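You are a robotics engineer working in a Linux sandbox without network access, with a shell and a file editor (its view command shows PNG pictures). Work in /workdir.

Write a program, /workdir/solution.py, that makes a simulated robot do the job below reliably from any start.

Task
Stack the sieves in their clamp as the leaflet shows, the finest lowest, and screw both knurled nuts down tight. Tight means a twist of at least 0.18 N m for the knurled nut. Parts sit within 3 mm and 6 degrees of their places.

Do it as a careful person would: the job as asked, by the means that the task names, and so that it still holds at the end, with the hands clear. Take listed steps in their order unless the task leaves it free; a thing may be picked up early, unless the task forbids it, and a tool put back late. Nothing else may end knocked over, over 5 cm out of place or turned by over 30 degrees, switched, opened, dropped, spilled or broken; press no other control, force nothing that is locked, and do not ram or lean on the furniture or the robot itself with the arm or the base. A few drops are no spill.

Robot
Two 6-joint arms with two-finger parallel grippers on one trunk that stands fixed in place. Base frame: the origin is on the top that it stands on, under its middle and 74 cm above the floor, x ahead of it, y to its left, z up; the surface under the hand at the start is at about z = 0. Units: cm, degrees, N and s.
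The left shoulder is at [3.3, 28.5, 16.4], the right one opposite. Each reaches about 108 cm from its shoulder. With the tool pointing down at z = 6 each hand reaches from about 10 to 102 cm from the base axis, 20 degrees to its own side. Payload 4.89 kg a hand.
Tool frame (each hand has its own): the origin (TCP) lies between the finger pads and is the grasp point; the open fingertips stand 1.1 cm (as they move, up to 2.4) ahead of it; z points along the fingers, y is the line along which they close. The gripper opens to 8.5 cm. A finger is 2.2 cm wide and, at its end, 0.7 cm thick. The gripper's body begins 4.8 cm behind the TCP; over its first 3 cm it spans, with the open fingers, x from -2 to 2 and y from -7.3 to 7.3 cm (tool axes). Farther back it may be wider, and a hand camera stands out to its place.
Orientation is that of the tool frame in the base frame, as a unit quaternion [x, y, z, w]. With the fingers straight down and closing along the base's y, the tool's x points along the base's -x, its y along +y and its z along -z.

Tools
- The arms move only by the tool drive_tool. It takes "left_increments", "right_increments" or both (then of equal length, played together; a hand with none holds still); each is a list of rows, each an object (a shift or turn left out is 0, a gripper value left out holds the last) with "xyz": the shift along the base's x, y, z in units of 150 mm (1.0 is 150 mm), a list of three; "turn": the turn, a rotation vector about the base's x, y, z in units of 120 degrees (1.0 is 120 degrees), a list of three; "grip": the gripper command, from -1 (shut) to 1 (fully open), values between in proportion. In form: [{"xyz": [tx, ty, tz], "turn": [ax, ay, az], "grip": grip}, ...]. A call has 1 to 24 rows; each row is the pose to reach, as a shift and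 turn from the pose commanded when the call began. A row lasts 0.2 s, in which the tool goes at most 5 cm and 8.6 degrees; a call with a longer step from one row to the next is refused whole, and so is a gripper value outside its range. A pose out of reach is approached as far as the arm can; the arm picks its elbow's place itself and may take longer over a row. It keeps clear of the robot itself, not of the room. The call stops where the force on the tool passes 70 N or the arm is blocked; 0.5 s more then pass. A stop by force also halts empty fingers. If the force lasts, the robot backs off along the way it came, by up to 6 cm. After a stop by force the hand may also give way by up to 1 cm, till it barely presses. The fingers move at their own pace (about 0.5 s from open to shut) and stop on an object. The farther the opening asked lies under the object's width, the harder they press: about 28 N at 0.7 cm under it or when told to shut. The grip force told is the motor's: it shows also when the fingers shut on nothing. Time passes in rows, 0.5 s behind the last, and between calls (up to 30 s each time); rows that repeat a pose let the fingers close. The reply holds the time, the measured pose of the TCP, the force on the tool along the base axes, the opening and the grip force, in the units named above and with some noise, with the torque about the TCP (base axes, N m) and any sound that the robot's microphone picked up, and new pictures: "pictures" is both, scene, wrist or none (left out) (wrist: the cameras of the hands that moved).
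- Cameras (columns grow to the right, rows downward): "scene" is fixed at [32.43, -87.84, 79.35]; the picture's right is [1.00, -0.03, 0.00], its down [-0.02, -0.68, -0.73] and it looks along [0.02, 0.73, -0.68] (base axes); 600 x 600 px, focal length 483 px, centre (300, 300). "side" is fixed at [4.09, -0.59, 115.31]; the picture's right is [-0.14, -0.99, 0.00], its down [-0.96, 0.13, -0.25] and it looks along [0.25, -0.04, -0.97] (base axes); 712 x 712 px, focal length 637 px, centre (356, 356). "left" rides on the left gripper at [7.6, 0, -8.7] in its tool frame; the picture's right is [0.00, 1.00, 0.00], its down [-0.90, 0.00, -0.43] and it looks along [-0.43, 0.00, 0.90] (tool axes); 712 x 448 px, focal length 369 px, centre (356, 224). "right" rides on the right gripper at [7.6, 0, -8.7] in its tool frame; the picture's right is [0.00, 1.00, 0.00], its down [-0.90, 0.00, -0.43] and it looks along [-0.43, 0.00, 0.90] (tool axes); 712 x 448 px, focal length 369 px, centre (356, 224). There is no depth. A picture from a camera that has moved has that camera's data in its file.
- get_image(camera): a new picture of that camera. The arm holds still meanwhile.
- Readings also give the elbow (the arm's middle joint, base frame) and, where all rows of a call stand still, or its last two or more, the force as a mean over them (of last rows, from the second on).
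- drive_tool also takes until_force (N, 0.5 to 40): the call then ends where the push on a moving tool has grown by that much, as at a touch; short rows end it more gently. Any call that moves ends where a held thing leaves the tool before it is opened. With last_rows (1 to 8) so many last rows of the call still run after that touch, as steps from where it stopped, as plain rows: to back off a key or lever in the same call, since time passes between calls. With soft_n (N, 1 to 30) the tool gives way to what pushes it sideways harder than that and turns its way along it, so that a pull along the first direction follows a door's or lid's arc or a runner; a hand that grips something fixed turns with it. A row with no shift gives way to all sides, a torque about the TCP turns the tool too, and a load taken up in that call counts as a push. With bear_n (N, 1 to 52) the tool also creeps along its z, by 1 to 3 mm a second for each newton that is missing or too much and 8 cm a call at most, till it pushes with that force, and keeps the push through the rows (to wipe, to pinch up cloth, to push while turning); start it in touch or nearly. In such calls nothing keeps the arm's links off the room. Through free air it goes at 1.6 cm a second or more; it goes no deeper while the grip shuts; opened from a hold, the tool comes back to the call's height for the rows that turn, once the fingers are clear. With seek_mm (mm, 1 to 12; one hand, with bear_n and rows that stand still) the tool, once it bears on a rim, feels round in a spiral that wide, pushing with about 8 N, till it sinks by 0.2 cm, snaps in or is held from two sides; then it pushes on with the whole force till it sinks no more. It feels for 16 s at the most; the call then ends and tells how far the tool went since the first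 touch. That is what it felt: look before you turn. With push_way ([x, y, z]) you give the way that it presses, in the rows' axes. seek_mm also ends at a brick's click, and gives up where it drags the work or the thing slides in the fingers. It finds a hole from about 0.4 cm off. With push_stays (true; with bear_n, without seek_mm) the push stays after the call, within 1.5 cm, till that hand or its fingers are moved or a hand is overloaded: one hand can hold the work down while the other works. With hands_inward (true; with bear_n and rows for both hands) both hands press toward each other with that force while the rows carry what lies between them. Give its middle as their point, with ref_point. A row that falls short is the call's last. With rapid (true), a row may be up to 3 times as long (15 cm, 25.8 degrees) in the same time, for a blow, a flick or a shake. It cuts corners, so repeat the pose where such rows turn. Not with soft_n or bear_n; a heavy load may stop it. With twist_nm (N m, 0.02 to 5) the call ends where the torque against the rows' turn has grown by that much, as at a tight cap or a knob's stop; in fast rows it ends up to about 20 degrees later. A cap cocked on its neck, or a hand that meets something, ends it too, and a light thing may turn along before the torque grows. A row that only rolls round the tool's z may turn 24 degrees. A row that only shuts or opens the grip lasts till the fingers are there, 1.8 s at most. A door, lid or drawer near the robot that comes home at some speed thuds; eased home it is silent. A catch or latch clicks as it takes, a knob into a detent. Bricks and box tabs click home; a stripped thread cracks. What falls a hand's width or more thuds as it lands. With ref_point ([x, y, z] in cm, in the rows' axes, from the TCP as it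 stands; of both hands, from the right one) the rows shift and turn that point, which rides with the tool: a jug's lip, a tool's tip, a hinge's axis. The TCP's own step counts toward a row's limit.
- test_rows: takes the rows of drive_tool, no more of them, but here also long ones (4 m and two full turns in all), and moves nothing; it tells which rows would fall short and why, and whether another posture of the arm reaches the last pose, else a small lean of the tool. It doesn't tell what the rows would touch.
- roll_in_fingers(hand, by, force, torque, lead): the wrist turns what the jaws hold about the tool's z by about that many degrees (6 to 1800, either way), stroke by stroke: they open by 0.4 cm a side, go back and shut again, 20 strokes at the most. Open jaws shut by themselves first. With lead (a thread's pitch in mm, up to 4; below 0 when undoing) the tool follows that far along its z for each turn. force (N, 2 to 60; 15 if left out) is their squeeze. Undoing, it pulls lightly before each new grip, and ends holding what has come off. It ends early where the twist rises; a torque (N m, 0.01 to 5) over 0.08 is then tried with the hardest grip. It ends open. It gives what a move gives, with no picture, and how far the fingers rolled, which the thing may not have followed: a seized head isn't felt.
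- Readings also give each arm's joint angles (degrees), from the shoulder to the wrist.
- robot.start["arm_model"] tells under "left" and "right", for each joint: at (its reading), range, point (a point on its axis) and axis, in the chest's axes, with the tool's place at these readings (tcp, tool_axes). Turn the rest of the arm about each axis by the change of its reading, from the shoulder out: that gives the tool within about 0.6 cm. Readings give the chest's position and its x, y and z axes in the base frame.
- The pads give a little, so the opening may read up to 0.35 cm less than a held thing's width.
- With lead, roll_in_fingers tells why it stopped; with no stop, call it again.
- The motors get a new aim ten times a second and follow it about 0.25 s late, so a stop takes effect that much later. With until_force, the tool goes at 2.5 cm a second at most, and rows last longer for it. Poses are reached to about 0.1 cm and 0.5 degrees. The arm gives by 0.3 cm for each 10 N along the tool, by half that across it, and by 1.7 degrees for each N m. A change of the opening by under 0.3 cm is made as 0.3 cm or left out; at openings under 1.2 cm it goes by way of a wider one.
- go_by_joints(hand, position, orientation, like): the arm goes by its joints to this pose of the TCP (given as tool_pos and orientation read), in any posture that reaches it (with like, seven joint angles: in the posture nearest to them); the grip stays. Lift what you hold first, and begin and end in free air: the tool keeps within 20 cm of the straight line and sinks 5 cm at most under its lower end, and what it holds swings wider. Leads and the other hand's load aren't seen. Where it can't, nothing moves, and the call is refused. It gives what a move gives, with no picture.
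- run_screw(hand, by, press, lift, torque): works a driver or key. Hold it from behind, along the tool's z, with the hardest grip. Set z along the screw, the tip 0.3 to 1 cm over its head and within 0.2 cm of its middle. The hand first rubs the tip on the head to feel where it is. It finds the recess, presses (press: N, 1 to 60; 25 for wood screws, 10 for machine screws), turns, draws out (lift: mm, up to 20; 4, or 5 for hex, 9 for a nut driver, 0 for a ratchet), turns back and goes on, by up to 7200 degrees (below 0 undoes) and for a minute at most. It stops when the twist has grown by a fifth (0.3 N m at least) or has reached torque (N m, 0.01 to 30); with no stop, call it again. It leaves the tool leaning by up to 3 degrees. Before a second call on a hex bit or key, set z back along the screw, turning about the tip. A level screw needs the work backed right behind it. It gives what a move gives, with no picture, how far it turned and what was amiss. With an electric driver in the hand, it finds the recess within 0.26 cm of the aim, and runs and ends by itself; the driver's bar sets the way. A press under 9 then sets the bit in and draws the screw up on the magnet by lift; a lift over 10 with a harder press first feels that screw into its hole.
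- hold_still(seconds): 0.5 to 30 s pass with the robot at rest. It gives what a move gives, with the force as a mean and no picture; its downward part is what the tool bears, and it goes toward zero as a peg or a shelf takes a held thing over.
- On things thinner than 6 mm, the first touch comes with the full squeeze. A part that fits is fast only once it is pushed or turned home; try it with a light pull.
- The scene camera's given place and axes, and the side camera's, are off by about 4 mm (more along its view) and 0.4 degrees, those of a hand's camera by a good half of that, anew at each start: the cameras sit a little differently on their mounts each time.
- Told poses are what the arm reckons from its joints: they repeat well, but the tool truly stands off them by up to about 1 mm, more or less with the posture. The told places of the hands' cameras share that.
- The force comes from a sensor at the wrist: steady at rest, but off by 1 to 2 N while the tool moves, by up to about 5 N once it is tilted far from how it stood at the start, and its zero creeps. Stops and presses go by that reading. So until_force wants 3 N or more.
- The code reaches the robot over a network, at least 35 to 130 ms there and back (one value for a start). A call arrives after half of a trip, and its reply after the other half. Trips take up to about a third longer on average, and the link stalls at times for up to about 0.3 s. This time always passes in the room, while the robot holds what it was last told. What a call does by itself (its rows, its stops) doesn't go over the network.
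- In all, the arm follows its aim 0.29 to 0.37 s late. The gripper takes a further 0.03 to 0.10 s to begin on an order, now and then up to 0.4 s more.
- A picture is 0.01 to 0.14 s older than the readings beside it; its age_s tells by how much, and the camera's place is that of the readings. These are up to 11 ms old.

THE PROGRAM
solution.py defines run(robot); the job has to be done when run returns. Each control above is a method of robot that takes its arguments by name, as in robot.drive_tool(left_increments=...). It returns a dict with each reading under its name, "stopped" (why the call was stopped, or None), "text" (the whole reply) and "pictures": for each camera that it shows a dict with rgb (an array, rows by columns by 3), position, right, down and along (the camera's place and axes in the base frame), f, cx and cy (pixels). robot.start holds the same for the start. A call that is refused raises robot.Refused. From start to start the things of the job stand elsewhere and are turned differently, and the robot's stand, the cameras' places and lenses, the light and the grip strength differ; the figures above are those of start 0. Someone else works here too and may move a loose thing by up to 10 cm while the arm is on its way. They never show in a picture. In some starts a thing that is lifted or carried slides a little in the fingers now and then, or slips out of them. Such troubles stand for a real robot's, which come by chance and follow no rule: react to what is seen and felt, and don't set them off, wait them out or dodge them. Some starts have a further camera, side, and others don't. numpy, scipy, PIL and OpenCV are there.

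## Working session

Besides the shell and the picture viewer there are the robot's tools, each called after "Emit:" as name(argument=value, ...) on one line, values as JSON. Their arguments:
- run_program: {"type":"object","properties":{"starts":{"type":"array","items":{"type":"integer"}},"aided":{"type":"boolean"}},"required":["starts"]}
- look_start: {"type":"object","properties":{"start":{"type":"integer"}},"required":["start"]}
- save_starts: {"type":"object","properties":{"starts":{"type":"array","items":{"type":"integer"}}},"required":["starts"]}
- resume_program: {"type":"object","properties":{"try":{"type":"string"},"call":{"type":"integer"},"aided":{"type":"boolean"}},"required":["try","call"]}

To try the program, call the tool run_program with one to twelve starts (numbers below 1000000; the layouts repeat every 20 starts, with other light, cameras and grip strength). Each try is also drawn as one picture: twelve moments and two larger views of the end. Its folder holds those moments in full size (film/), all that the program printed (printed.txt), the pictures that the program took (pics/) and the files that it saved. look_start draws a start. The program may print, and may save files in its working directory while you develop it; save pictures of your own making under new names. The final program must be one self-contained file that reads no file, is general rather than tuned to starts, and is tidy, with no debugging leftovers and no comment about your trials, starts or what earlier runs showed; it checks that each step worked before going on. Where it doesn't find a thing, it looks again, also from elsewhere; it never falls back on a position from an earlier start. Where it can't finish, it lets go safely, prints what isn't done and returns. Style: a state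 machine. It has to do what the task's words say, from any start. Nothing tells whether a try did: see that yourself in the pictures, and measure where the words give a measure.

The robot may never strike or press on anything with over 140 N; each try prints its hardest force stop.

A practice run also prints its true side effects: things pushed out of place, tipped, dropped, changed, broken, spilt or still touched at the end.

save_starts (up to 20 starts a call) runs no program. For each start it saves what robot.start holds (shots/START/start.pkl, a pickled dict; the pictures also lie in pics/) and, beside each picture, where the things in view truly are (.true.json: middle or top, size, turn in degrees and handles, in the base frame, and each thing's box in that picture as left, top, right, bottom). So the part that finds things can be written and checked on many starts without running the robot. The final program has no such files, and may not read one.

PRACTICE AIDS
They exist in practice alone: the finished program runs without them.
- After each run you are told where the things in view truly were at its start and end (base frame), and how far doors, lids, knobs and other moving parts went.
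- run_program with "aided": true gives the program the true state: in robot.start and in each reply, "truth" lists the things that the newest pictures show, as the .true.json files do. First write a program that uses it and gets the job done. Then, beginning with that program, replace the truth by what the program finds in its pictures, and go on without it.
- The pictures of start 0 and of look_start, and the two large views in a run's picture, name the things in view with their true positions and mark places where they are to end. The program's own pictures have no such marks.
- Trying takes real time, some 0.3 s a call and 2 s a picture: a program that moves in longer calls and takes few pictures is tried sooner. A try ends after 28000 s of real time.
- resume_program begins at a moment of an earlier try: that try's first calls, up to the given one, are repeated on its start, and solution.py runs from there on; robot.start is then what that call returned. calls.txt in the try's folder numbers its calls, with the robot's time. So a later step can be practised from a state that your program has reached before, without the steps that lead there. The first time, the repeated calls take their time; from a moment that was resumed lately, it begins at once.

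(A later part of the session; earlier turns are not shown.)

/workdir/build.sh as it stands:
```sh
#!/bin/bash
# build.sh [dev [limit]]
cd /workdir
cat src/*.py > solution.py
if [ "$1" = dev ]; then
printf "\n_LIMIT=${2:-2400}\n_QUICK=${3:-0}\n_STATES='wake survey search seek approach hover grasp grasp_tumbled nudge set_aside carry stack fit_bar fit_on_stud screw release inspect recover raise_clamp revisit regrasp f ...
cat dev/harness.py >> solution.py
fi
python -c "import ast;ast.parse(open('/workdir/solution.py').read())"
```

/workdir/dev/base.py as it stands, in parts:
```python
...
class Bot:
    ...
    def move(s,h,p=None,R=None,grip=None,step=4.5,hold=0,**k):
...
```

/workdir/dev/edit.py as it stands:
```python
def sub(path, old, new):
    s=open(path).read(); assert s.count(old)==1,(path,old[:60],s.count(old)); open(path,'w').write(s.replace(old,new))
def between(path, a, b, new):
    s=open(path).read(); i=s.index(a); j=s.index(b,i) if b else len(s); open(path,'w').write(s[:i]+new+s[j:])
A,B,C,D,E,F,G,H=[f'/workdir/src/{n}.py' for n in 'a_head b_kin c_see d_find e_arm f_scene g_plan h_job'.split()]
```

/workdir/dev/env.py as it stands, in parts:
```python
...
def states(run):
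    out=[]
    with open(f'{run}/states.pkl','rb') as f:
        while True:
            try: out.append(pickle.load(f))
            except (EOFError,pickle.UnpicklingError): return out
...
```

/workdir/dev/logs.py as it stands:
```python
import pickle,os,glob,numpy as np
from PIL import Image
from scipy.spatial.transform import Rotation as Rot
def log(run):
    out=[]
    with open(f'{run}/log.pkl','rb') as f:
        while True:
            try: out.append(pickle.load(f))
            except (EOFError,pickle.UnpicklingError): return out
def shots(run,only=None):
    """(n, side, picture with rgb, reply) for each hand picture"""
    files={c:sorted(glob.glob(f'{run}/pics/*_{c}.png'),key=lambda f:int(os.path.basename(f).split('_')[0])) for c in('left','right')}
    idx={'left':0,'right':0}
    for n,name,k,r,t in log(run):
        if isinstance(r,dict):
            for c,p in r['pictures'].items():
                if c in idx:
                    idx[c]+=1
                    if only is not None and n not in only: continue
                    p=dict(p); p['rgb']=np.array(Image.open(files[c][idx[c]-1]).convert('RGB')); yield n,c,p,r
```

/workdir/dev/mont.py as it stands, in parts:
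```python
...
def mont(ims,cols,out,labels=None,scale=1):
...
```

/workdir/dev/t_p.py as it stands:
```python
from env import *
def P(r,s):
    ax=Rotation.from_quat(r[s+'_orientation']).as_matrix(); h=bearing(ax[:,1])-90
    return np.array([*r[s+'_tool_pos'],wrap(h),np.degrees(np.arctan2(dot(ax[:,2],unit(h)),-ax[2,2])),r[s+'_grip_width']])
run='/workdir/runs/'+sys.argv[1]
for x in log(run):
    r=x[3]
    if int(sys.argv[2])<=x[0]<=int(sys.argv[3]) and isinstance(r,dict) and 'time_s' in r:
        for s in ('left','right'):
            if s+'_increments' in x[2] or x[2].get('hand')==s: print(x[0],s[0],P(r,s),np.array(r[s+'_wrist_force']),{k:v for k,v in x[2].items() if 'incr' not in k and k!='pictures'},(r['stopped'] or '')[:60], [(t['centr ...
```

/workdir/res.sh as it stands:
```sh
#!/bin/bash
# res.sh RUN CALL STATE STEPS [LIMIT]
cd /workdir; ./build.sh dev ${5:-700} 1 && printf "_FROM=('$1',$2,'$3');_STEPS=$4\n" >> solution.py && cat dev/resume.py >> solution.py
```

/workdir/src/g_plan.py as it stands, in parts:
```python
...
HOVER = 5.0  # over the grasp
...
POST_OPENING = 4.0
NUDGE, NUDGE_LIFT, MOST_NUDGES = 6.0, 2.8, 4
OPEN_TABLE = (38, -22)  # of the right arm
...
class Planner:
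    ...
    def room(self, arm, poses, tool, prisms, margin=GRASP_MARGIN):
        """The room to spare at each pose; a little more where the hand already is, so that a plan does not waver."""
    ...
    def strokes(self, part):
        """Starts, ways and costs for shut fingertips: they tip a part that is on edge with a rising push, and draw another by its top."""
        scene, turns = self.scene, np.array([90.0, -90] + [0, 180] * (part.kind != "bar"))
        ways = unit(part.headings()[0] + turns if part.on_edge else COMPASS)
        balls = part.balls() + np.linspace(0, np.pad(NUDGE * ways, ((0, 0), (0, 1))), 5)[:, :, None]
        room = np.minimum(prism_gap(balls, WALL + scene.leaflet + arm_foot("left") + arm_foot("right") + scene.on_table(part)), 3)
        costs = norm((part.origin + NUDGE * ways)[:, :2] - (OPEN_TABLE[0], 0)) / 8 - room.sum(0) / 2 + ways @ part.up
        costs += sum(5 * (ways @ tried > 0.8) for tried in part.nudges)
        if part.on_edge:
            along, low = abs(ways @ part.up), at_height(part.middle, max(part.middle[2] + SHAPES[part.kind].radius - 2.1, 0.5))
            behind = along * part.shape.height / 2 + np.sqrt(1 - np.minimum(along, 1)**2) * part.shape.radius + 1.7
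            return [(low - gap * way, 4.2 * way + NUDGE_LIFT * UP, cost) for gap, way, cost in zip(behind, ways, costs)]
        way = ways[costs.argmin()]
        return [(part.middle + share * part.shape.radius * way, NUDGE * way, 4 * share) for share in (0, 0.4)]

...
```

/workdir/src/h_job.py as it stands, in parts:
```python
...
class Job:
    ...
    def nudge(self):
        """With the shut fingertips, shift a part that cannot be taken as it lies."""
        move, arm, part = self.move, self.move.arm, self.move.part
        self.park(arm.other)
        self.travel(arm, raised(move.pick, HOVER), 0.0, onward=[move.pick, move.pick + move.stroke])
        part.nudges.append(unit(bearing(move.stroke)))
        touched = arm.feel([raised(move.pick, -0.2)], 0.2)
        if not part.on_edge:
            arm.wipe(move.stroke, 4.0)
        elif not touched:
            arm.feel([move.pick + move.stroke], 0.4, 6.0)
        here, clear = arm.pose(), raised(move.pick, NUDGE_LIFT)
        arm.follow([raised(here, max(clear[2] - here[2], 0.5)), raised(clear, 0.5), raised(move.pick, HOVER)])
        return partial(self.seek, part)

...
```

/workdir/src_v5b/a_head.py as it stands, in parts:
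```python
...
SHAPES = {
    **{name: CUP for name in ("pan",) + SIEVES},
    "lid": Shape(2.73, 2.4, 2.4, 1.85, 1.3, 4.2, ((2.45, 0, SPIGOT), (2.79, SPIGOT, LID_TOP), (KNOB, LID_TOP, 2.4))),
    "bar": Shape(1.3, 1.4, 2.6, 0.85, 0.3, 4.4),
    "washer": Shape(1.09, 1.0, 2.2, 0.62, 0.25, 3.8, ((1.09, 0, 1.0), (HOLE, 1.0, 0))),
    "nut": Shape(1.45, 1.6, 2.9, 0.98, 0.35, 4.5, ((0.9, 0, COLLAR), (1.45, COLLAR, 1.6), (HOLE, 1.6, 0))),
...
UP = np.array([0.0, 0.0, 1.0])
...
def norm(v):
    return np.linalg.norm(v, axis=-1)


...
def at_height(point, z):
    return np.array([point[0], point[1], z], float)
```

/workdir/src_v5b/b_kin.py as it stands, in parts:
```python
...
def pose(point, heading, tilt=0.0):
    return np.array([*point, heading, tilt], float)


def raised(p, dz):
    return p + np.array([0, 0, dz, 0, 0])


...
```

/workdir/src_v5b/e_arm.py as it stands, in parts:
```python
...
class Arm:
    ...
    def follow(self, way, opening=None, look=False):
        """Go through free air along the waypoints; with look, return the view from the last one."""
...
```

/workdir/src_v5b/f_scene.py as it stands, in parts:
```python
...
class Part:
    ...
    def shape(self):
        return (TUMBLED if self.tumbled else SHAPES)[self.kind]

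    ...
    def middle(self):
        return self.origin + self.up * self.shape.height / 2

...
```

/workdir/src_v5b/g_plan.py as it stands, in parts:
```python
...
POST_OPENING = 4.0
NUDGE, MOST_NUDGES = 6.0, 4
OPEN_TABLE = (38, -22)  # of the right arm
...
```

View /workdir/runs/033_start18/film.png

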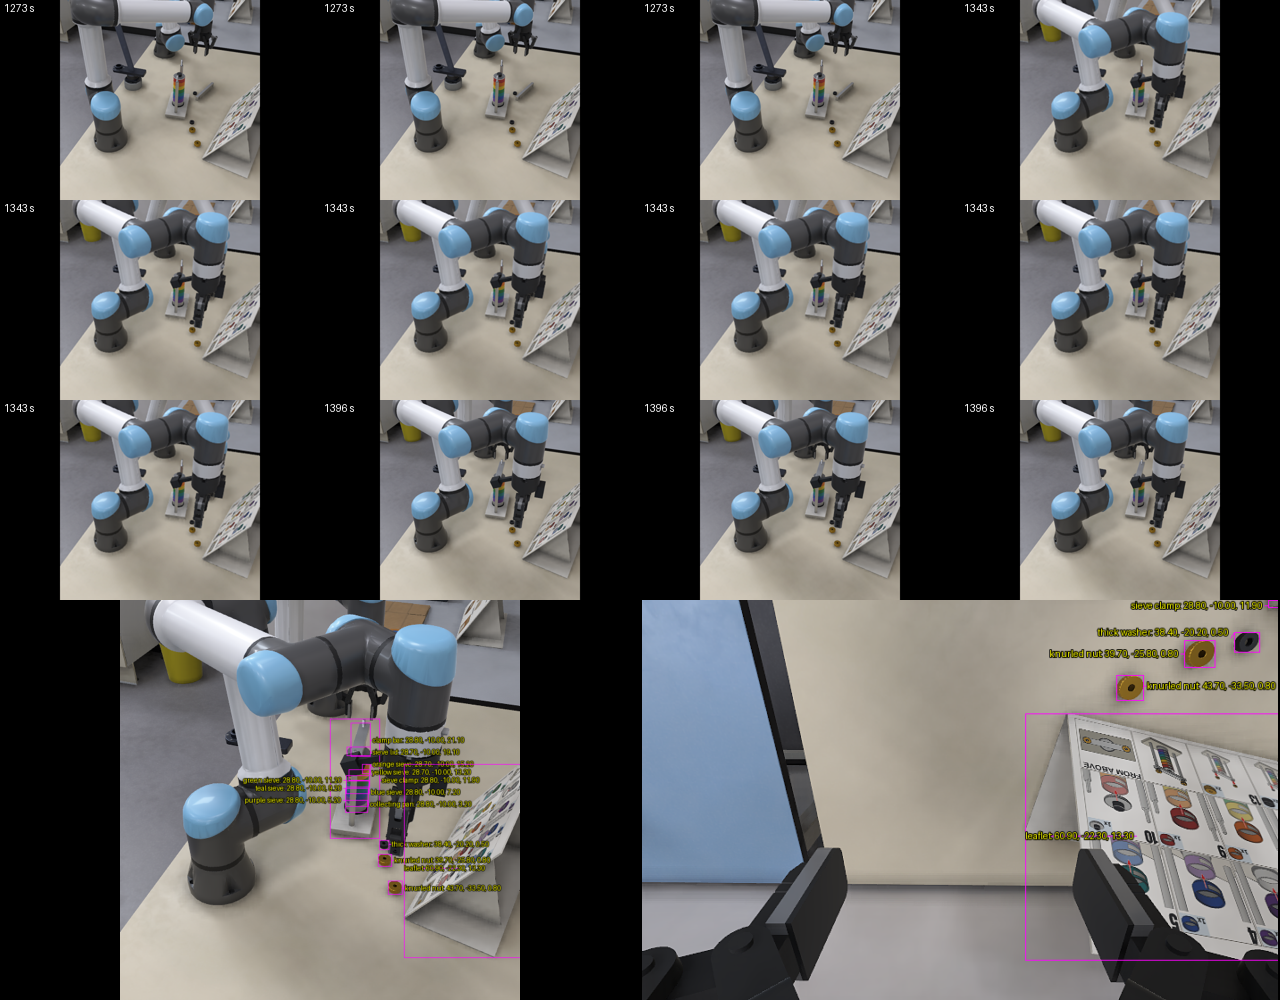

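```bash
cd /workdir && python dev/t_p.py 033_start18 17 34; ls runs/033_start18/pics | head -30; cat dev/env.py
```

```text
17 l [37.98 22.06  7.62 -5.16 -0.11  3.83] [-1.5  1.7  0.2] {}  []
19 l [ 37.74   6.19   7.94 -20.15   0.09   0.  ] [-1.4  2.2  0.4] {}  []
20 l [ 37.73   6.19   5.2  -20.15   0.09   0.  ] [-1.1  2.2  0.5] {'until_force': 4.0}  []
21 l [ 37.72   6.25   2.7  -20.04  -0.32   0.  ] [-1.1  1.3  0.7] {'until_force': 4.0}  []
22 l [ 41.71   4.74   5.67 -20.15  -0.02   0.  ] [-2.2  1.9  0.6] {'until_force': 6.0}  []
23 l [ 37.76   6.2    7.95 -19.58   0.09   0.  ] [-1.1  1.6 -0.2] {}  []
25 l [ 39.91   3.98  36.98  -0.17 -24.96   8.51] [-1.6  0.8  0.6] {}  []
27 l [ 44.25   3.9    7.94 -20.04  -0.21   0.  ] [-1.3  1.4  0.4] {}  []
28 l [ 44.16   3.85   5.18 -20.04   0.34   0.  ] [-1.4  1.8  0.4] {'until_force': 4.0}  []
29 l [ 44.17   3.83   2.68 -20.04  -0.09   0.  ] [-1.2  1.4  0.8] {'until_force': 4.0}  []
30 l [ 40.22   5.28   5.73 -20.04  -0.09   0.  ] [-1.1  1.8 -0.3] {'until_force': 6.0}  []
31 l [ 44.16   3.8    7.9  -19.92  -0.08   0.  ] [-1.2  1.1  0.7] {}  []
33 l [ 39.97   4.06  36.96   0.27 -24.96   8.51] [-1.3  0.9  0.5] {}  []
788_left.json
788_left.png
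790_left.json
790_left.png
792_left.json
792_left.png
794_left.json
794_left.png
797_left.json
797_left.png
809_left.json
809_left.png
818_left.json
818_left.png
820_left.json
820_left.png
822_left.json
822_left.png
824_left.json
824_left.png
828_left.json
828_left.png
830_left.json
830_left.png
832_left.json
832_left.png
834_left.json
834_left.png
836_left.json
836_left.png
import sys,os,glob,time; sys.path[:0]=['/workdir','/workdir/dev']
from logs import *; from mont import mont; from truth import truth,start
for _f in sorted(glob.glob('/workdir/src/*.py')): exec(compile(open(_f).read(),_f,'exec'))
np.set_printoptions(precision=2,suppress=True,linewidth=170)
def mkview(c,p,r,mount=None):
    return View(p,mount or NOMINAL,np.array(r[c+'_tool_pos']),Rotation.from_quat(r[c+'_orientation']).as_matrix(),r[c+'_grip_width'])
def key(n):
    if n=='sieve clamp': return 'clamp'
    for k in SHAPES:
        if k in n.split(): return k
def draw(view,items,box=None,zoom=3):
    im=view.rgb.astype(np.uint8); x0,y0,x1,y1=box or (0,0,712,448); x0=max(0,int(x0));y0=max(0,int(y0))
    im=cv2.resize(im[y0:int(y1),x0:int(x1)],None,fx=zoom,fy=zoom,interpolation=cv2.INTER_CUBIC)
    for shape,f in items:
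        o=shape((view.eye-f.origin)@f.axes); _,px,n=projected(view,o,f.origin,f.axes)
        for q,k in zip(px,o[:,6]): cv2.circle(im,tuple(np.round((q+0.5-[x0,y0])*zoom-0.5).astype(int).tolist()),1,[(255,0,0),(0,255,255),(255,0,255),(0,255,0)][int(k)],-1)
    return im
DATA=sorted(glob.glob('/workdir/runs/00[78]_*'))
def dataset():
    """per run: list of (n,side,view,truth things)"""
    for run in DATA:
        S=list(shots(run)); M={}
        for c in('left','right'):
            n,cc,p,r=[x for x in S if x[1]==c and x[3][c+'_tool_pos'][0]<40 and x[0]>0][0]; M[c]=fitted_camera(p,mkview(c,p,r).table_colour())
        yield run,[(n,c,mkview(c,p,r,M[c]),r['truth']) for n,c,p,r in S if n>0]
def origin_of(t): return at_height(t['centre'],t['foot_top_z'][0])


def states(run):
    out=[]
    with open(f'{run}/states.pkl','rb') as f:
        while True:
            try: out.append(pickle.load(f))
            except (EOFError,pickle.UnpicklingError): return out
def _part(d): return Part(**{k:v for k,v in d.items() if k in Part.__dataclass_fields__})
def restore(run,n,name=None):
    """the job as it stood at the last state that began at or before call n"""
    S=[s for s in states(run) if s[0]<=n and name in (None,s[1])][-1]; L={x[0]:x[3] for x in log(run)}
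    class R: start=[L[i] for i in range(S[0]+1) if isinstance(L[i],dict) and 'time_s' in L[i]][-1]
    job=Job(R); sc=job.scene
    for k,v in S[2].items(): setattr(sc,k,v)
    sc.clamp=Fit(**sc.clamp) if sc.clamp else None; sc.loose=[_part(d) for d in sc.loose]; sc.placed=[tuple(p) for p in sc.placed]
    for side,d in S[4].items():
        a=job.arms[side]; a.camera=Camera(**d['camera'])
        if d['load']: a.load=Hold(**{**d['load'],'part':_part(d['load']['part'])})
    if S[3]:
        m=dict(S[3]); m['arm']=job.arms[m['arm']['side']]; m['part']=m['arm'].load.part if m['arm'].load else next((p for p in sc.loose if norm(p.origin-m['part']['origin'])<1e-6),_part(m['part'])); job.move=Move(**{k:v for k,v in m.items() if k in Move.__dataclass_fields__})
    return job
def view_at(run,n,job=None):
    (k,c,p,r),=list(shots(run,[n]))[:1]
    job=job or restore(run,n)
    return mkview(c,p,r,job.arms[c].camera)
def true_scene(s):
    T=truth(s); sc=Scene(); cl=[t for t in T if t['name']=='sieve clamp'][0]
    sc.clamp=Fit(at_height(cl['centre'],0),level_axes(float(cl['yaw'])))
    sc.loose=[Part(key(t['name']),at_height(t['centre'],0),float(t['yaw']) if key(t['name'])=='bar' else t['yaw']-90. if key(t['name']) in SIEVES else None,1.0) for t in T if key(t['name']) not in (None,'clamp')]
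    lf=[t for t in T if t['name']=='leaflet'][0]; a=lf['yaw']+90.; foot=at_height(lf['centre'],0)-unit(a)*LEAFLET_DEPTH/2
    steps=(0, 0.6, 1.2, 1.9, 2.6, 3.3, 4, 5, 6.5, 9, 12, 15.3)
    sc.leaflet=[prism(foot+unit(a)*(p+LEAFLET_DEPTH)/2,0.8+1.73*q,0,((LEAFLET_DEPTH-p)/2,LEAFLET_HALF+0.7),a) for p,q in zip(steps,steps[1:])]
    return sc
```

```bash
cd /workdir && python - <<'EOF'
exec(open('dev/env.py').read())
ims=[np.array(__import__('PIL.Image').Image.open(f'runs/033_start18/pics/{n}_left.png').convert('RGB')) for n in (790,792,809,818,820)]
mont(ims,3,'/workdir/pics/m.png')
for s in states('runs/033_start18')[:12]:
    print(s[0],s[1],[(d['kind'],np.round(d['origin'],2),d['angle'],d['tumbled']) for d in s[2]['loose'] if d['kind']=='bar'])
EOF
```

```text
0 seek []
4 approach [('bar', array([39.99,  5.37,  0.  ]), np.float64(-110.84227238245663), True)]
4 hover [('bar', array([39.99,  5.37,  0.  ]), np.float64(-110.84227238245663), True)]
6 grasp [('bar', array([39.99,  5.37,  0.  ]), np.float64(-110.84227238245663), True)]
11 set_aside [('bar', array([39.99,  5.37,  0.  ]), np.float64(-110.84227238245663), True)]
17 approach [('bar', array([39.99,  5.37,  0.  ]), np.float64(-110.84227238245663), True)]
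17 nudge [('bar', array([39.99,  5.37,  0.  ]), np.float64(-110.84227238245663), True)]
23 seek [('bar', array([39.99,  5.37,  0.  ]), np.float64(-110.84227238245663), True)]
25 approach [('bar', array([41.9 ,  4.67,  0.  ]), np.float64(-110.1878490123339), True)]
25 nudge [('bar', array([41.9 ,  4.67,  0.  ]), np.float64(-110.1878490123339), True)]
31 seek [('bar', array([41.9 ,  4.67,  0.  ]), np.float64(-110.1878490123339), True)]
33 approach [('bar', array([38.61,  5.89,  0.  ]), np.float64(69.91820763769834), False)]
```

View /workdir/pics/m.png

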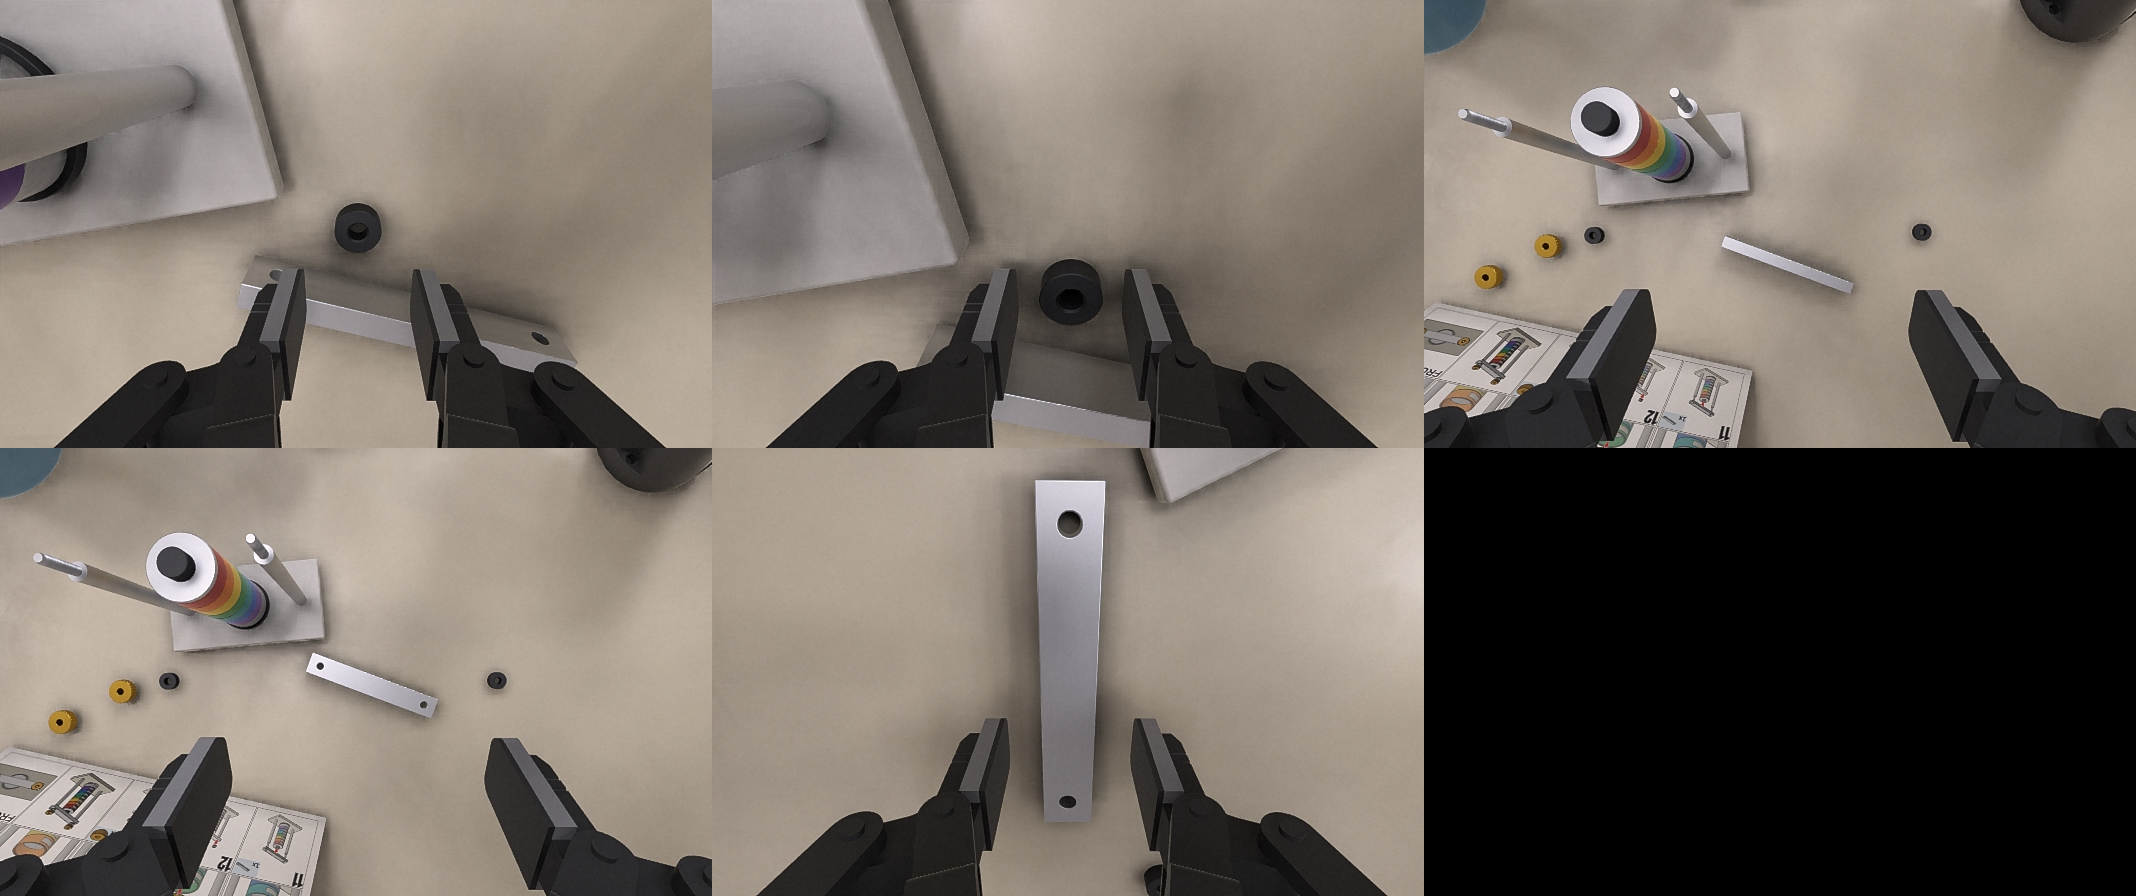

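```bash
cd /workdir && python - <<'EOF'
import os
os.chdir('/workdir/dev')
exec(open('edit.py').read())
sub(G,'''            along, low = abs(ways @ part.up), at_height(part.middle, max(part.middle[2] + SHAPES[part.kind].radius - 2.1, 0.5))
            behind = along * part.shape.height / 2 + np.sqrt(1 - np.minimum(along, 1)**2) * part.shape.radius + 1.7
            return [(low - gap * way, 4.2 * way + NUDGE_LIFT * UP, cost) for gap, way, cost in zip(behind, ways, costs)]
''','''            along, high = np.minimum(abs(ways @ part.up), 1), part.middle + (SHAPES[part.kind].radius - 1) * UP
            behind = along * part.shape.height / 2 + np.sqrt(1 - along**2) * part.shape.radius + 1.7
            return [(high - gap * way, NUDGE * (way + 0.28 * UP), cost) for gap, way, cost in zip(behind, ways, costs)]
''')
sub(G,'NUDGE, NUDGE_LIFT, MOST_NUDGES = 6.0, 2.8, 4','NUDGE, MOST_NUDGES = 6.0, 4')
sub(H,'''        here, clear = arm.pose(), raised(move.pick, NUDGE_LIFT)
        arm.follow([raised(here, max(clear[2] - here[2], 0.5)), raised(clear, 0.5), raised(move.pick, HOVER)])
''','''        here, clear = arm.pose(), raised(move.pick, 2.5)
        arm.follow([raised(here, max(clear[2] - here[2], 0)), clear, raised(move.pick, HOVER)])
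''')
EOF
./res.sh 031_start18 720 seek 1
```

```text
(no output)
```

Emit:
resume_program(try="031_start18", call=720)

```text
start 18: the program ran to its end; ended at 1381 s after 53 calls; force stops 0; side effects: sieve bar was dropped, not set down; sieve pan was dropped, not set down; sieve lid was dropped, not set down; picture: runs/034_start18/film.png
truly, at the start (base frame, cm): sieve clamp middle [28.8, -10.0, 11.9], turned -84.0 degrees; collecting pan middle [15.1, -2.4, 1.3], turned -83.0 degrees; purple sieve middle [35.4, -32.9, 1.3], turned -126.0 degrees; blue sieve middle [45.0, 19.9, 1.3], turned -97.0 degrees; teal sieve middle [25.2, -47.9, 1.3], turned -73.0 degrees; green sieve middle [20.6, 9.4, 1.3], turned -92.0 degrees; yellow sieve middle [13.0, -24.5, 1.3], turned -110.0 degrees; orange sieve middle [30.1, 19.0, 1.3], turned -94.0 degrees; red sieve middle [25.1, -29.4, 1.3], turned -94.0 degrees; sieve lid middle [14.1, 19.3, 1.2], turned -100.0 degrees; clamp bar middle [41.3, 3.6, 0.7], turned -100.0 degrees; thick washer middle [35.0, 3.1, 0.5], turned -84.0 degrees; thick washer middle [38.4, -20.2, 0.5], turned -80.0 degrees; knurled nut middle [39.7, -25.8, 0.8], turned 177.0 degrees; knurled nut middle [43.7, -33.5, 0.8], turned 161.0 degrees; leaflet middle [60.9, -22.3, 13.3], turned -102.0 degrees
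truly, at the end (base frame, cm): sieve clamp middle [28.8, -10.0, 11.9], turned -84.0 degrees; collecting pan middle [28.8, -10.0, 3.2], turned 101.0 degrees; purple sieve middle [28.8, -10.0, 5.2], turned -84.0 degrees; blue sieve middle [28.8, -10.0, 7.2], turned -84.0 degrees; teal sieve middle [28.8, -10.0, 9.2], turned -84.0 degrees; green sieve middle [28.8, -10.0, 11.2], turned -85.0 degrees; yellow sieve middle [28.7, -10.0, 13.2], turned -85.0 degrees; orange sieve middle [28.7, -10.0, 15.2], turned -85.0 degrees; red sieve middle [28.7, -10.0, 17.2], turned -84.0 degrees; sieve lid middle [28.7, -10.0, 19.1], turned 138.0 degrees; clamp bar middle [28.8, -10.0, 21.1], turned -84.0 degrees; thick washer middle [38.0, 22.0, 0.5], turned -84.0 degrees; thick washer middle [38.4, -20.2, 0.5], turned -80.0 degrees; knurled nut middle [39.7, -25.8, 0.8], turned 177.0 degrees; knurled nut middle [43.7, -33.5, 0.8], turned 161.0 degrees; leaflet middle [60.9, -22.3, 13.3], turned -102.0 degrees
141 MB real 99 s, sim 1381 s, 53 calls
```

```bash
cd /workdir && ls -d runs/03*; cat runs/034_start18/trace.txt | head -20; ./res.sh 031_start7 989 approach 1
```

```text
runs/030_start307
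runs/031_start0
runs/031_start10
runs/031_start11
runs/031_start12
runs/031_start16
runs/031_start18
runs/031_start2
runs/031_start3
runs/031_start4
runs/031_start7
runs/031_start8
runs/031_start9
runs/032_start18
runs/033_start18
runs/034_start18
[0 0s] SEEK bar 
[4 1282s] APPROACH bar 
[4 1282s] HOVER bar 
[6 1287s] GRASP bar left pick [ 35.03   3.05   2.66 325.     0.  ] place None None part [35.03  3.05  0.  ] None
[11 1296s] SET_ASIDE bar 
[13 1298s]    measure [ 0.   -0.01  2.66] tilt 0.6 a None
[17 1308s] APPROACH bar 
[17 1308s] NUDGE bar 
[23 1329s] SEEK bar 
[25 1334s] APPROACH bar 
[25 1334s] HOVER bar 
[29 1343s] GRASP bar right pick [43.38  4.2   2.69 69.85  0.  ] place 0.0 95.56928144842536 part [43.38  4.2   0.  ] 69.85358949963954
[34 1352s] CARRY bar 
[36 1356s]    measure [-0.06  0.01  2.66] tilt -0.5 a 0.0
[36 1356s]    refit_clamp 0.10 [ 28.71 -10.08   0.  ] a-84.4 lean0.1 v0.36 f0.76
[36 1356s] FIT_BAR bar 
[38 1358s]    measure [-0.06  0.01  2.66] tilt -0.5 a 0.0
[38 1358s]    stud_tip -7.0 [-0. -0.  0.]
[40 1359s]    measure [-0.06  0.01  2.66] tilt -0.5 a 0.0
[40 1359s]    stud_tip -7.0 [0.02 0.02 0.  ]
```

Emit:
resume_program(try="031_start7", call=989)

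```text
start 7: the program ran to its end; ended at 2077 s after 120 calls; force stops 0; side effects: sieve bar was dropped, not set down; sieve pan was dropped, not set down; picture: runs/035_start7/film.png
truly, at the start (base frame, cm): sieve clamp middle [27.4, -9.9, 11.9], turned -80.0 degrees; collecting pan middle [15.3, 1.8, 1.3], turned -64.0 degrees; purple sieve middle [40.2, -36.8, 1.3], turned -120.0 degrees; blue sieve middle [33.1, 25.3, 1.3], turned -79.0 degrees; teal sieve middle [31.9, -48.6, 1.3], turned -94.0 degrees; green sieve middle [24.6, 7.8, 1.3], turned -102.0 degrees; yellow sieve middle [17.7, -25.7, 1.3], turned -51.0 degrees; orange sieve middle [32.7, 14.7, 1.3], turned -81.0 degrees; red sieve middle [27.9, -38.0, 1.3], turned -67.0 degrees; sieve lid middle [23.7, 22.3, 1.2], turned -85.0 degrees; clamp bar middle [43.5, 14.0, 0.7], turned -110.0 degrees; thick washer middle [37.2, -0.6, 0.5], turned -105.0 degrees; thick washer middle [33.6, -26.7, 0.5], turned -83.0 degrees; knurled nut middle [45.9, -25.8, 0.8], turned -171.0 degrees; knurled nut middle [38.8, -25.4, 0.8], turned 172.0 degrees; leaflet middle [63.0, 1.9, 13.3], turned -98.0 degrees
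truly, at the end (base frame, cm): sieve clamp middle [27.4, -9.9, 11.9], turned -80.0 degrees; collecting pan middle [27.4, -9.8, 3.2], turned 157.0 degrees; purple sieve middle [27.4, -9.8, 5.2], turned -82.0 degrees; blue sieve middle [27.4, -9.8, 7.2], turned 71.0 degrees; teal sieve middle [27.4, -9.8, 9.2], turned -79.0 degrees; green sieve middle [27.4, -9.8, 11.2], turned -79.0 degrees; yellow sieve middle [27.4, -9.8, 13.2], turned -80.0 degrees; orange sieve middle [27.4, -9.8, 15.2], turned -80.0 degrees; red sieve middle [27.4, -9.8, 17.2], turned -80.0 degrees; sieve lid middle [27.4, -9.9, 19.1], turned 160.0 degrees; clamp bar middle [27.4, -9.8, 21.1], turned 100.0 degrees; thick washer middle [26.2, -2.9, 22.3], turned 3.0 degrees; thick washer middle [28.5, -16.8, 22.3], turned -51.0 degrees; knurled nut middle [45.9, -25.8, 0.8], turned -171.0 degrees; knurled nut middle [38.8, -25.4, 0.8], turned 172.0 degrees; leaflet middle [63.0, 1.9, 13.3], turned -98.0 degrees
201 MB real 332 s, sim 2077 s, 120 calls
```

```bash
cd /workdir && cat runs/035_start7/printed.txt | head; cat runs/035_start7/trace.txt | cut -c1-170 | head -70
```

```text
201 MB real 332 s, sim 2077 s, 120 calls
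[0 0s] APPROACH washer 
[0 0s] NUDGE washer 
[8 1808s] SEEK washer 
[10 1814s]    strays [array([33. , -4.8])]
[18 1827s]    lay washer [32.78 -4.22  1.01] a-179.4 lean90.4 v1.00 f0.97 -> [33.35 -5.04  1.09] up [-0.56  0.83  0.01] tumbled True
[18 1827s] APPROACH washer 
[18 1827s] NUDGE washer 
[26 1863s] SEEK washer 
[29 1869s]    strays [array([32.8, -5. ])]
[37 1882s]    lay washer [33.42 -5.18  1.05] a84.1 lean89.6 v1.00 f0.82 -> [33.42 -5.18  1.09] up [-0.58  0.81  0.01] tumbled True
[37 1882s] APPROACH washer 
[37 1882s] NUDGE washer 
[45 1915s] SEEK washer 
[47 1920s]    strays [array([32.8, -5. ])]
[55 1933s]    lay washer [32.84 -4.47  1.04] a105.6 lean90.9 v1.00 f0.86 -> [33.44 -5.27  1.09] up [-0.6   0.8   0.02] tumbled True
[55 1933s] APPROACH washer 
[55 1933s] NUDGE washer 
[62 1970s] SEEK washer 
[66 1978s]    strays [array([32.8, -4.4])]
[74 1991s]    lay washer [32.9  -4.26  0.97] a-35.7 lean179.6 v1.00 f0.96 -> [32.9  -4.26  0.  ] up [0. 0. 1.] tumbled False
[74 1991s] APPROACH washer 
[74 1991s] SURVEY washer 
[85 2014s]    take_stock missing [] washer:1.89 nut:1.69 nut:1.62
[85 2014s] APPROACH washer 
[85 2014s] HOVER washer 
[87 2018s] GRASP washer right pick [ 34.    -4.11   2.56  10.   -45.  ] place None None part [32.95 -4.29  0.  ] None
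[92 2027s] SET_ASIDE washer 
[94 2030s]    measure [-1.02 -0.    2.66] tilt -44.8 a None
[98 2039s] APPROACH washer 
[98 2039s] HOVER washer 
[103 2049s] GRASP washer left pick [ 41.97 -20.     2.66 350.     0.  ] place -7.0 -50.22339648259042 part [ 41.97 -20.     0.  ] None
[108 2057s] CARRY washer 
[110 2061s]    measure [-0.02 -0.01  2.65] tilt -0.0 a None
[110 2061s]    refit_clamp 0.08 [27.42 -9.97  0.  ] a-80.3 lean0.2 v0.54 f0.79
[110 2061s] FIT_ON_STUD washer 
[112 2063s]    measure [-0.02 -0.    2.65] tilt -0.0 a None
[112 2063s]    stud_tip -7.0 [-0.06  0.04  0.  ]
[115 2069s]    measure [-0.02 -0.    2.65] tilt -0.0 a None
[115 2069s]    underside washer 1.31 at [ 26.12  -2.96  25.76 -50.05   0.01] stop False
[117 2073s]    measure [-0.02 -0.    2.65] tilt -0.0 a None
[117 2073s]    underside washer 0.00 at [ 26.23  -2.91  24.45 -50.57  -0.21] stop True
[117 2073s] RELEASE washer 
[118 2075s] INSPECT washer 
[119 2076s]    part_at_seat washer [-0.06  0.07  0.09] lean0.8 f0.96
```

```bash
cd /workdir && python dev/t_p.py 035_start7 0 9; python dev/t_p.py 035_start7 18 27;  python dev/t_p.py 035_start7 37 46; python dev/t_p.py 035_start7 55 63; python - <<'EOF'
exec(open('dev/env.py').read())
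S=list(shots('runs/035_start7'))
print([(n,c) for n,c,p,r in S][:14])
ims=[p['rgb'].astype(np.uint8) for n,c,p,r in S if n in (14,15,16,17,18,33,37,70,74)]
mont(ims[:6],3,'/workdir/pics/m.png')
EOF
```

```text
2 r [ 46.   -54.95  36.93   0.23   0.     8.48] [-0.1 -0.7 -0.5] {}  []
4 l [  36.01   -2.23    8.36 -129.82   24.86    0.  ] [1.9 0.  0.8] {}  []
5 l [  36.03   -2.24    5.69 -130.33   24.96    0.  ] [1.8 0.6 1.2] {'until_force': 4.0}  []
6 l [  36.     -2.21    3.12 -129.69   24.9     0.  ] [1.4 0.5 1. ] {'until_force': 4.0}  []
7 l [  34.39   -3.24    3.95 -129.69   24.9     0.  ] [1.8 0.4 4. ] {'until_force': 6.0} stopped in row 8 (left hand): the force on the tool changed  []
8 l [  36.     -2.26    8.17 -130.22   25.13    0.  ] [2.3 0.8 1.2] {}  []
18 r [ 36.61  -7.75   9.97 139.95  25.01   8.48] [ 1.  -1.1 -1.2] {}  []
20 r [ 45.97 -55.01  36.96  -0.11   0.34   8.48] [ 0.5 -0.6 -1.2] {}  []
22 l [  36.14   -2.49    8.36 -144.95   24.95    0.  ] [2.1 0.7 1. ] {}  []
23 l [  36.19   -2.45    5.78 -145.04   25.1     0.  ] [1.3 1.  1.1] {'until_force': 4.0}  []
24 l [  36.21   -2.49    3.12 -145.04   25.1     0.  ] [1.9 0.  1.7] {'until_force': 4.0}  []
25 l [  34.6    -3.58    3.92 -145.03   25.35    0.  ] [2.1 2.  4.4] {'until_force': 6.0} stopped in row 8 (left hand): the force on the tool changed  []
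26 l [  36.19   -2.5     8.2  -144.98   24.54    0.  ] [1.5 1.  0.7] {}  []
37 r [ 36.4   -8.01   9.99 140.29  25.2    8.48] [ 1.  -1.7 -1.5] {}  []
39 r [ 45.99 -55.04  37.04  -0.11  -0.23   8.48] [-0.2 -1.2 -0.8] {}  []
41 l [  35.93   -2.34    8.35 -125.25   24.95    0.  ] [1.9 0.5 1. ] {}  []
42 l [  36.02   -2.37    5.76 -125.24   25.1     0.  ] [1.6 0.5 0.6] {'until_force': 4.0}  []
43 l [  35.96   -2.3     3.19 -124.71   25.05    0.  ] [1.5 0.2 1.4] {'until_force': 4.0}  []
44 l [  34.32   -3.5     3.97 -124.56   25.06    0.  ] [2.4 0.4 5. ] {'until_force': 6.0} stopped in row 8 (left hand): the force on the tool changed  []
45 l [  35.91   -2.31    8.19 -125.22   25.15    0.  ] [ 2.  -0.2  0.9] {}  []
55 r [ 36.31  -7.97   9.94 139.81  24.93   8.48] [ 0.4 -1.5 -1.2] {}  []
57 r [ 41.19 -23.44  10.01  34.14  -6.57   0.  ] [-0.2 -1.6 -0.9] {}  []
58 r [ 35.65  -7.83   7.81 -44.94 -44.82   0.  ] [ 1.5 -2.3 -1.1] {}  []
59 r [ 35.69  -7.83   5.28 -44.94 -44.82   0.  ] [ 0.8 -1.7 -1.5] {'until_force': 4.0}  []
60 r [ 35.66  -7.81   2.7  -44.91 -45.25   0.  ] [ 0.8 -1.3 -1.3] {'until_force': 4.0}  []
61 r [ 32.07  -3.09   4.55 -45.3  -45.19   0.  ] [ 1.9 -2.4 -1.4] {'until_force': 6.0}  []
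62 r [ 35.63  -7.87   7.92 -44.97 -44.63   0.  ] [ 0.5 -1.3 -2.3] {}  []
[(0, 'right'), (10, 'left'), (15, 'right'), (18, 'right'), (29, 'left'), (34, 'right'), (37, 'right'), (47, 'left'), (52, 'right'), (55, 'right'), (66, 'left'), (71, 'right'), (74, 'right'), (77, 'right')]
```

View /workdir/pics/m.png

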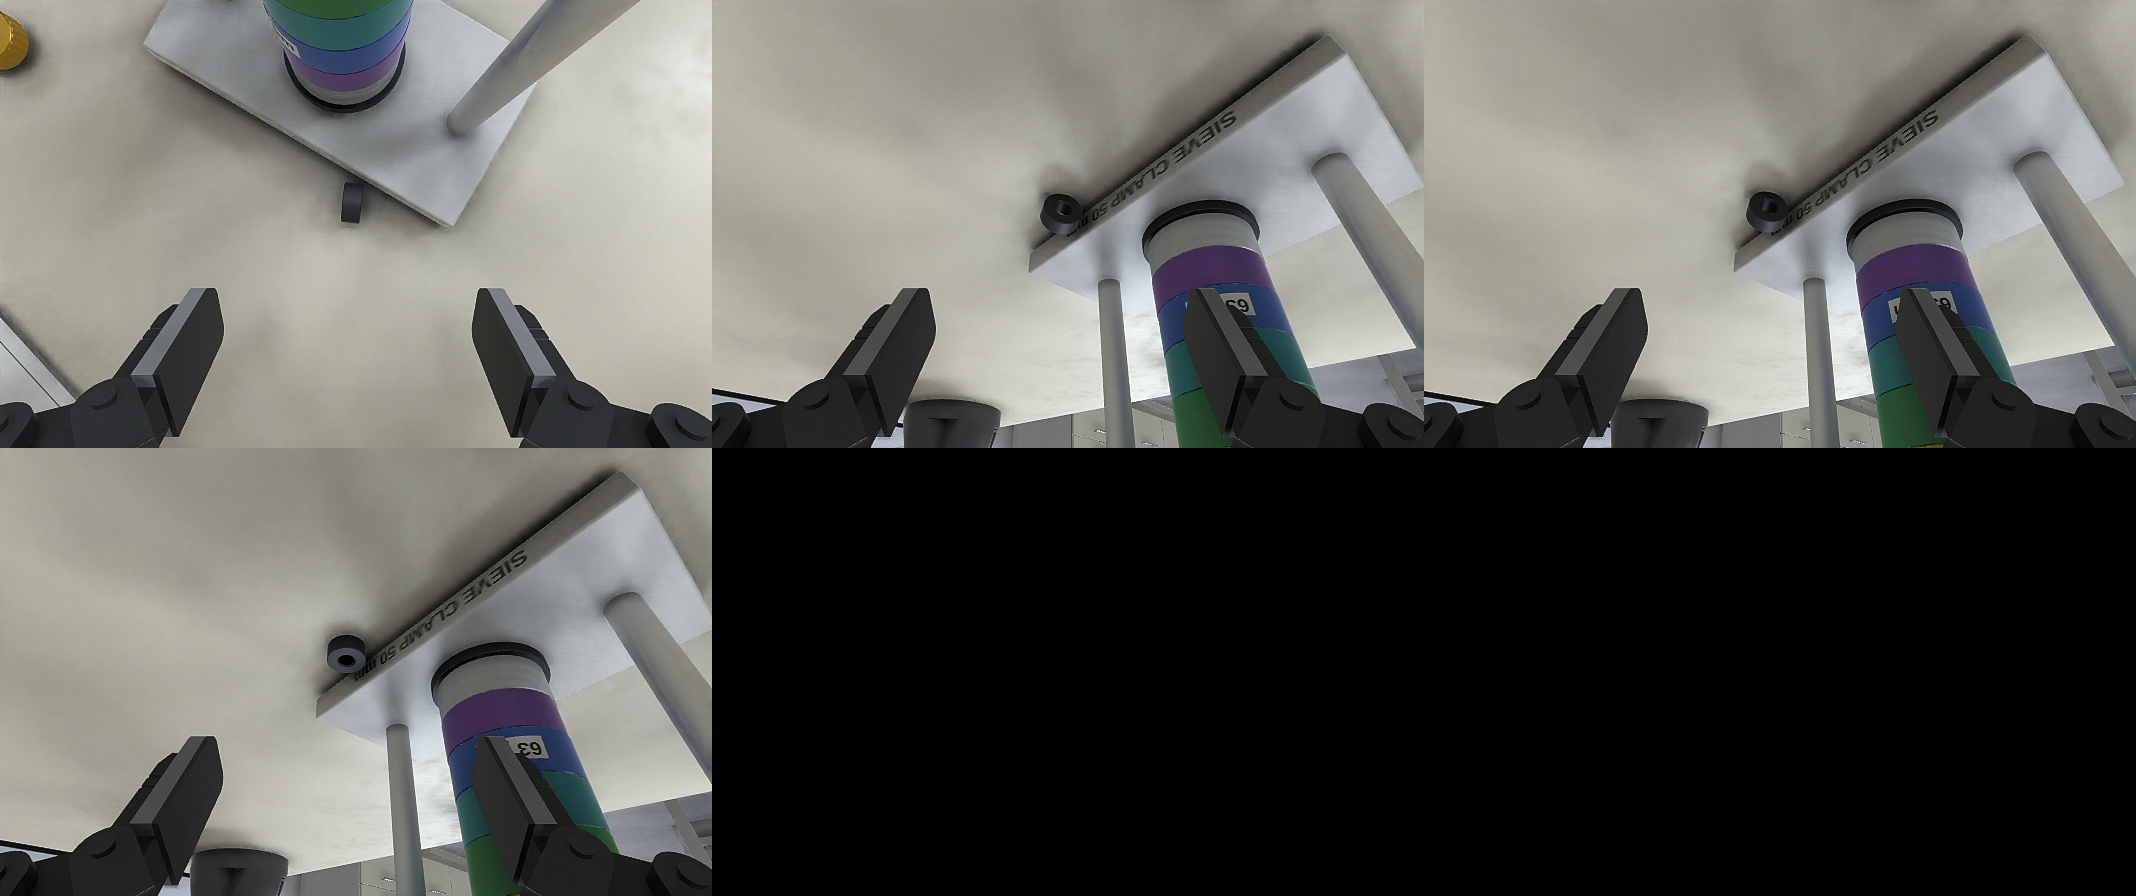

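```bash
cd /workdir && python - <<'EOF'
import os
os.chdir('/workdir/dev')
exec(open('edit.py').read())
sub(G,'''        costs = norm((part.origin + NUDGE * ways)[:, :2] - (OPEN_TABLE[0], 0)) / 8 - room.sum(0) / 2 + ways @ part.up
        costs += sum(5 * (ways @ tried > 0.8) for tried in part.nudges)
        if part.on_edge:
            along, high = np.minimum(abs(ways @ part.up), 1), part.middle + (SHAPES[part.kind].radius - 1) * UP
''','''        along = np.minimum(abs(ways @ part.up), 1)
        costs = norm((part.origin + NUDGE * ways)[:, :2] - (OPEN_TABLE[0], 0)) / 8 - room.sum(0) / 2 + ways @ part.up - 3 * along
        costs += sum(12 * (ways @ tried > 0.8) for tried in part.nudges)
        if part.on_edge:
            high = part.middle + (SHAPES[part.kind].radius - 1) * UP
''')
EOF
rm -rf src_v5b; cp -r src src_v5b; ./build.sh && python dev/names.py; ./build.sh dev 2400 1; sed -n 1,200p dev/harness.py | head -90
```

```text
undefined {}
unused []
attrs ['Refused', 'T', 'all', 'append', 'argmax', 'argmin', 'as_matrix', 'as_rotvec', 'astype', 'clear', 'copy', 'count', 'fromkeys', 'get', 'join', 'max', 'min', 'pop', 'reduce', 'remove', 'reshape', 'solve', 'sort', 'start', 'sum', 'tolist', 'values']
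longest line 144 lines 2186


# ================= development harness (not part of the final program)
import pickle as _pickle, time as _time, traceback as _tb
np.set_printoptions(precision=2,suppress=True,linewidth=200)
_R=[None]
class _Recorder:
    def __init__(s, robot, limit):
        s._r=robot; s._t0=_time.time(); s._limit=limit; s._hard=0; s._t=0
        s.Refused=robot.Refused; s.start=robot.start; s._n=0
        s._f=open('log.pkl','wb'); s._dump('start',{},robot.start); s._g=open('trace.txt','w'); s._s=open('states.pkl','wb')
    def _dump(s,name,k,r):
        if isinstance(r,dict):
            r=dict(r); r['pictures']={c:{a:b for a,b in p.items() if a!='rgb'} for c,p in (r.get('pictures') or {}).items()}
        _pickle.dump((s._n,name,k,r,_time.time()-s._t0),s._f); s._f.flush()
    def note(s,*a):
        print(f'[{s._n} {s._t:.0f}s]',*a,file=s._g,flush=True)
    def __getattr__(s,name):
        f=getattr(s._r,name)
        def call(**k):
            if _time.time()-s._t0>s._limit or s._hard>5: raise SystemExit('guard')
            s._n+=1
            try: r=f(**k)
            except s._r.Refused as e:
                s._dump(name,k,'REFUSED '+str(e)); s.note('REFUSED',e); raise
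            s._dump(name,k,r); s._t=r.get('time_s',s._t)
            if 'until_force' in k: s._stop=r.get('stopped')
            if r.get('stopped') and 'as much as was asked' not in r['stopped']: s.note('   stop:',r['stopped'][:90])
            if name=='test_rows' and 'short' in r['text']: s.note('   test:',r['text'][:150])
            if r.get('stopped') and 'limit' in r['stopped']: s._hard+=1
            return r
        return call
def _plain(o):
    if isinstance(o,Arm): return dict(side=o.side,load=_plain(o.load),camera=_plain(o.camera))
    if isinstance(o,(list,tuple)): return [_plain(x) for x in o]
    if isinstance(o,(Part,Hold,Move,Fit,Scene,Camera)): return {k:_plain(v) for k,v in vars(o).items()}
    return o
def _trace(name):
    f=getattr(Job,name)
    def g(self,*a):
        R=_R[0]; m=self.move
        R.note(name.upper(),(self.scene.to_do() or ['-'])[0], '' if m is None or name not in('grasp','grasp_tumbled') else f'{m.arm.side} pick {m.pick} place {m.place} {m.heading} part {m.part.origin} {m.part.angle}')
        _pickle.dump((R._n,name,_plain(self.scene),_plain(m),{k:_plain(a) for k,a in self.arms.items()}),R._s); R._s.flush()
        try: return f(self,*a)
        except Setback as e: R.note('SETBACK',e); raise
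    setattr(Job,name,g)
if _QUICK:
    def _noscrew(self):
        self.move.arm.let_go(); self.move.taken=False; self.scene.placed.append(('nut',self.move.place)); self.move.arm.rise(CLEAR); return self.approach
    Job.screw=_noscrew
for _n in _STATES:
    if hasattr(Job,_n): _trace(_n)
def _spy(cls,name,show):
    f=getattr(cls,name,None)
    if f is None: return
    def g(self,*a,**k):
        r=f(self,*a,**k)
        try: _R[0].note('   '+name,show(self,r,*a))
        except Exception as e: _R[0].note('   '+name,'spy failed',e)
        return r
    setattr(cls,name,g)
def _f(f): return None if f is None else f'{f.origin} a{f.angle:.1f} lean{f.lean:.1f} v{f.in_view:.2f} f{f.found:.2f}'
_spy(Scene,'refit_clamp',lambda s,r,*a:f'{r:.2f} {_f(s.clamp)}')
_spy(Scene,'stud_tip',lambda s,r,v,x,*a:f'{x} {r[0]-s.seat("bar",x,STUD_TOP) if r else None}')
_spy(Scene,'rim',lambda s,r,*a:f'{(r-s.seat("pan",0,r[2]))[:2]}')
_spy(Scene,'part_at_seat',lambda s,r,v,k,x:None if r is None else f'{k} {r.origin-s.seat(k,x)} lean{r.lean:.1f} f{r.found:.2f}')
_spy(Scene,'take_stock',lambda s,r,*a:f'missing {s.missing()} '+' '.join(f'{p.kind}:{p.merit:.2f}' for p in s.loose))
_spy(Hold,'measure',lambda s,r,v:f'{s.offset} tilt {s.tilt:.1f} a {s.angle}')
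_spy(Job,'underside',lambda s,r,*a:f'{s.move.part.kind} {r-SEATS[s.move.part.kind]:.2f} at {s.move.arm.pose()} stop {bool(_R[0]._stop)}')
_fh=fit_height
def fit_height(v,o,g,a):
    r=_fh(v,o,g,a)
    if o is nut_outline: _R[0].note('   nut z %.2f f%.2f'%(r.origin[2],r.found))
    return r
_spy(Part,'lay',lambda s,r,f:f'{s.kind} {_f(f)} -> {s.origin} up {s.up} tumbled {s.tumbled}')
_spy(Scene,'strays',lambda s,r,*a:f'{[x[:2] for x in r]}')
_fc=fitted_camera
def fitted_camera(*a):
    r=_fc(*a); _R[0].note('   camera',r.place,'%.2f'%r.matched); return r
_run=run
def run(robot):
    rec=_R[0]=_Recorder(robot,_LIMIT)
    try: _run(rec)
    except SystemExit as e: print('EXIT',e)
    except Exception: print(_tb.format_exc()[-900:])
    import resource; print('%d MB'%(resource.getrusage(resource.RUSAGE_SELF).ru_maxrss/1024),end=' ')
    print('real %d s, sim %d s, %d calls'%(_time.time()-rec._t0,rec._t,rec._n))
```

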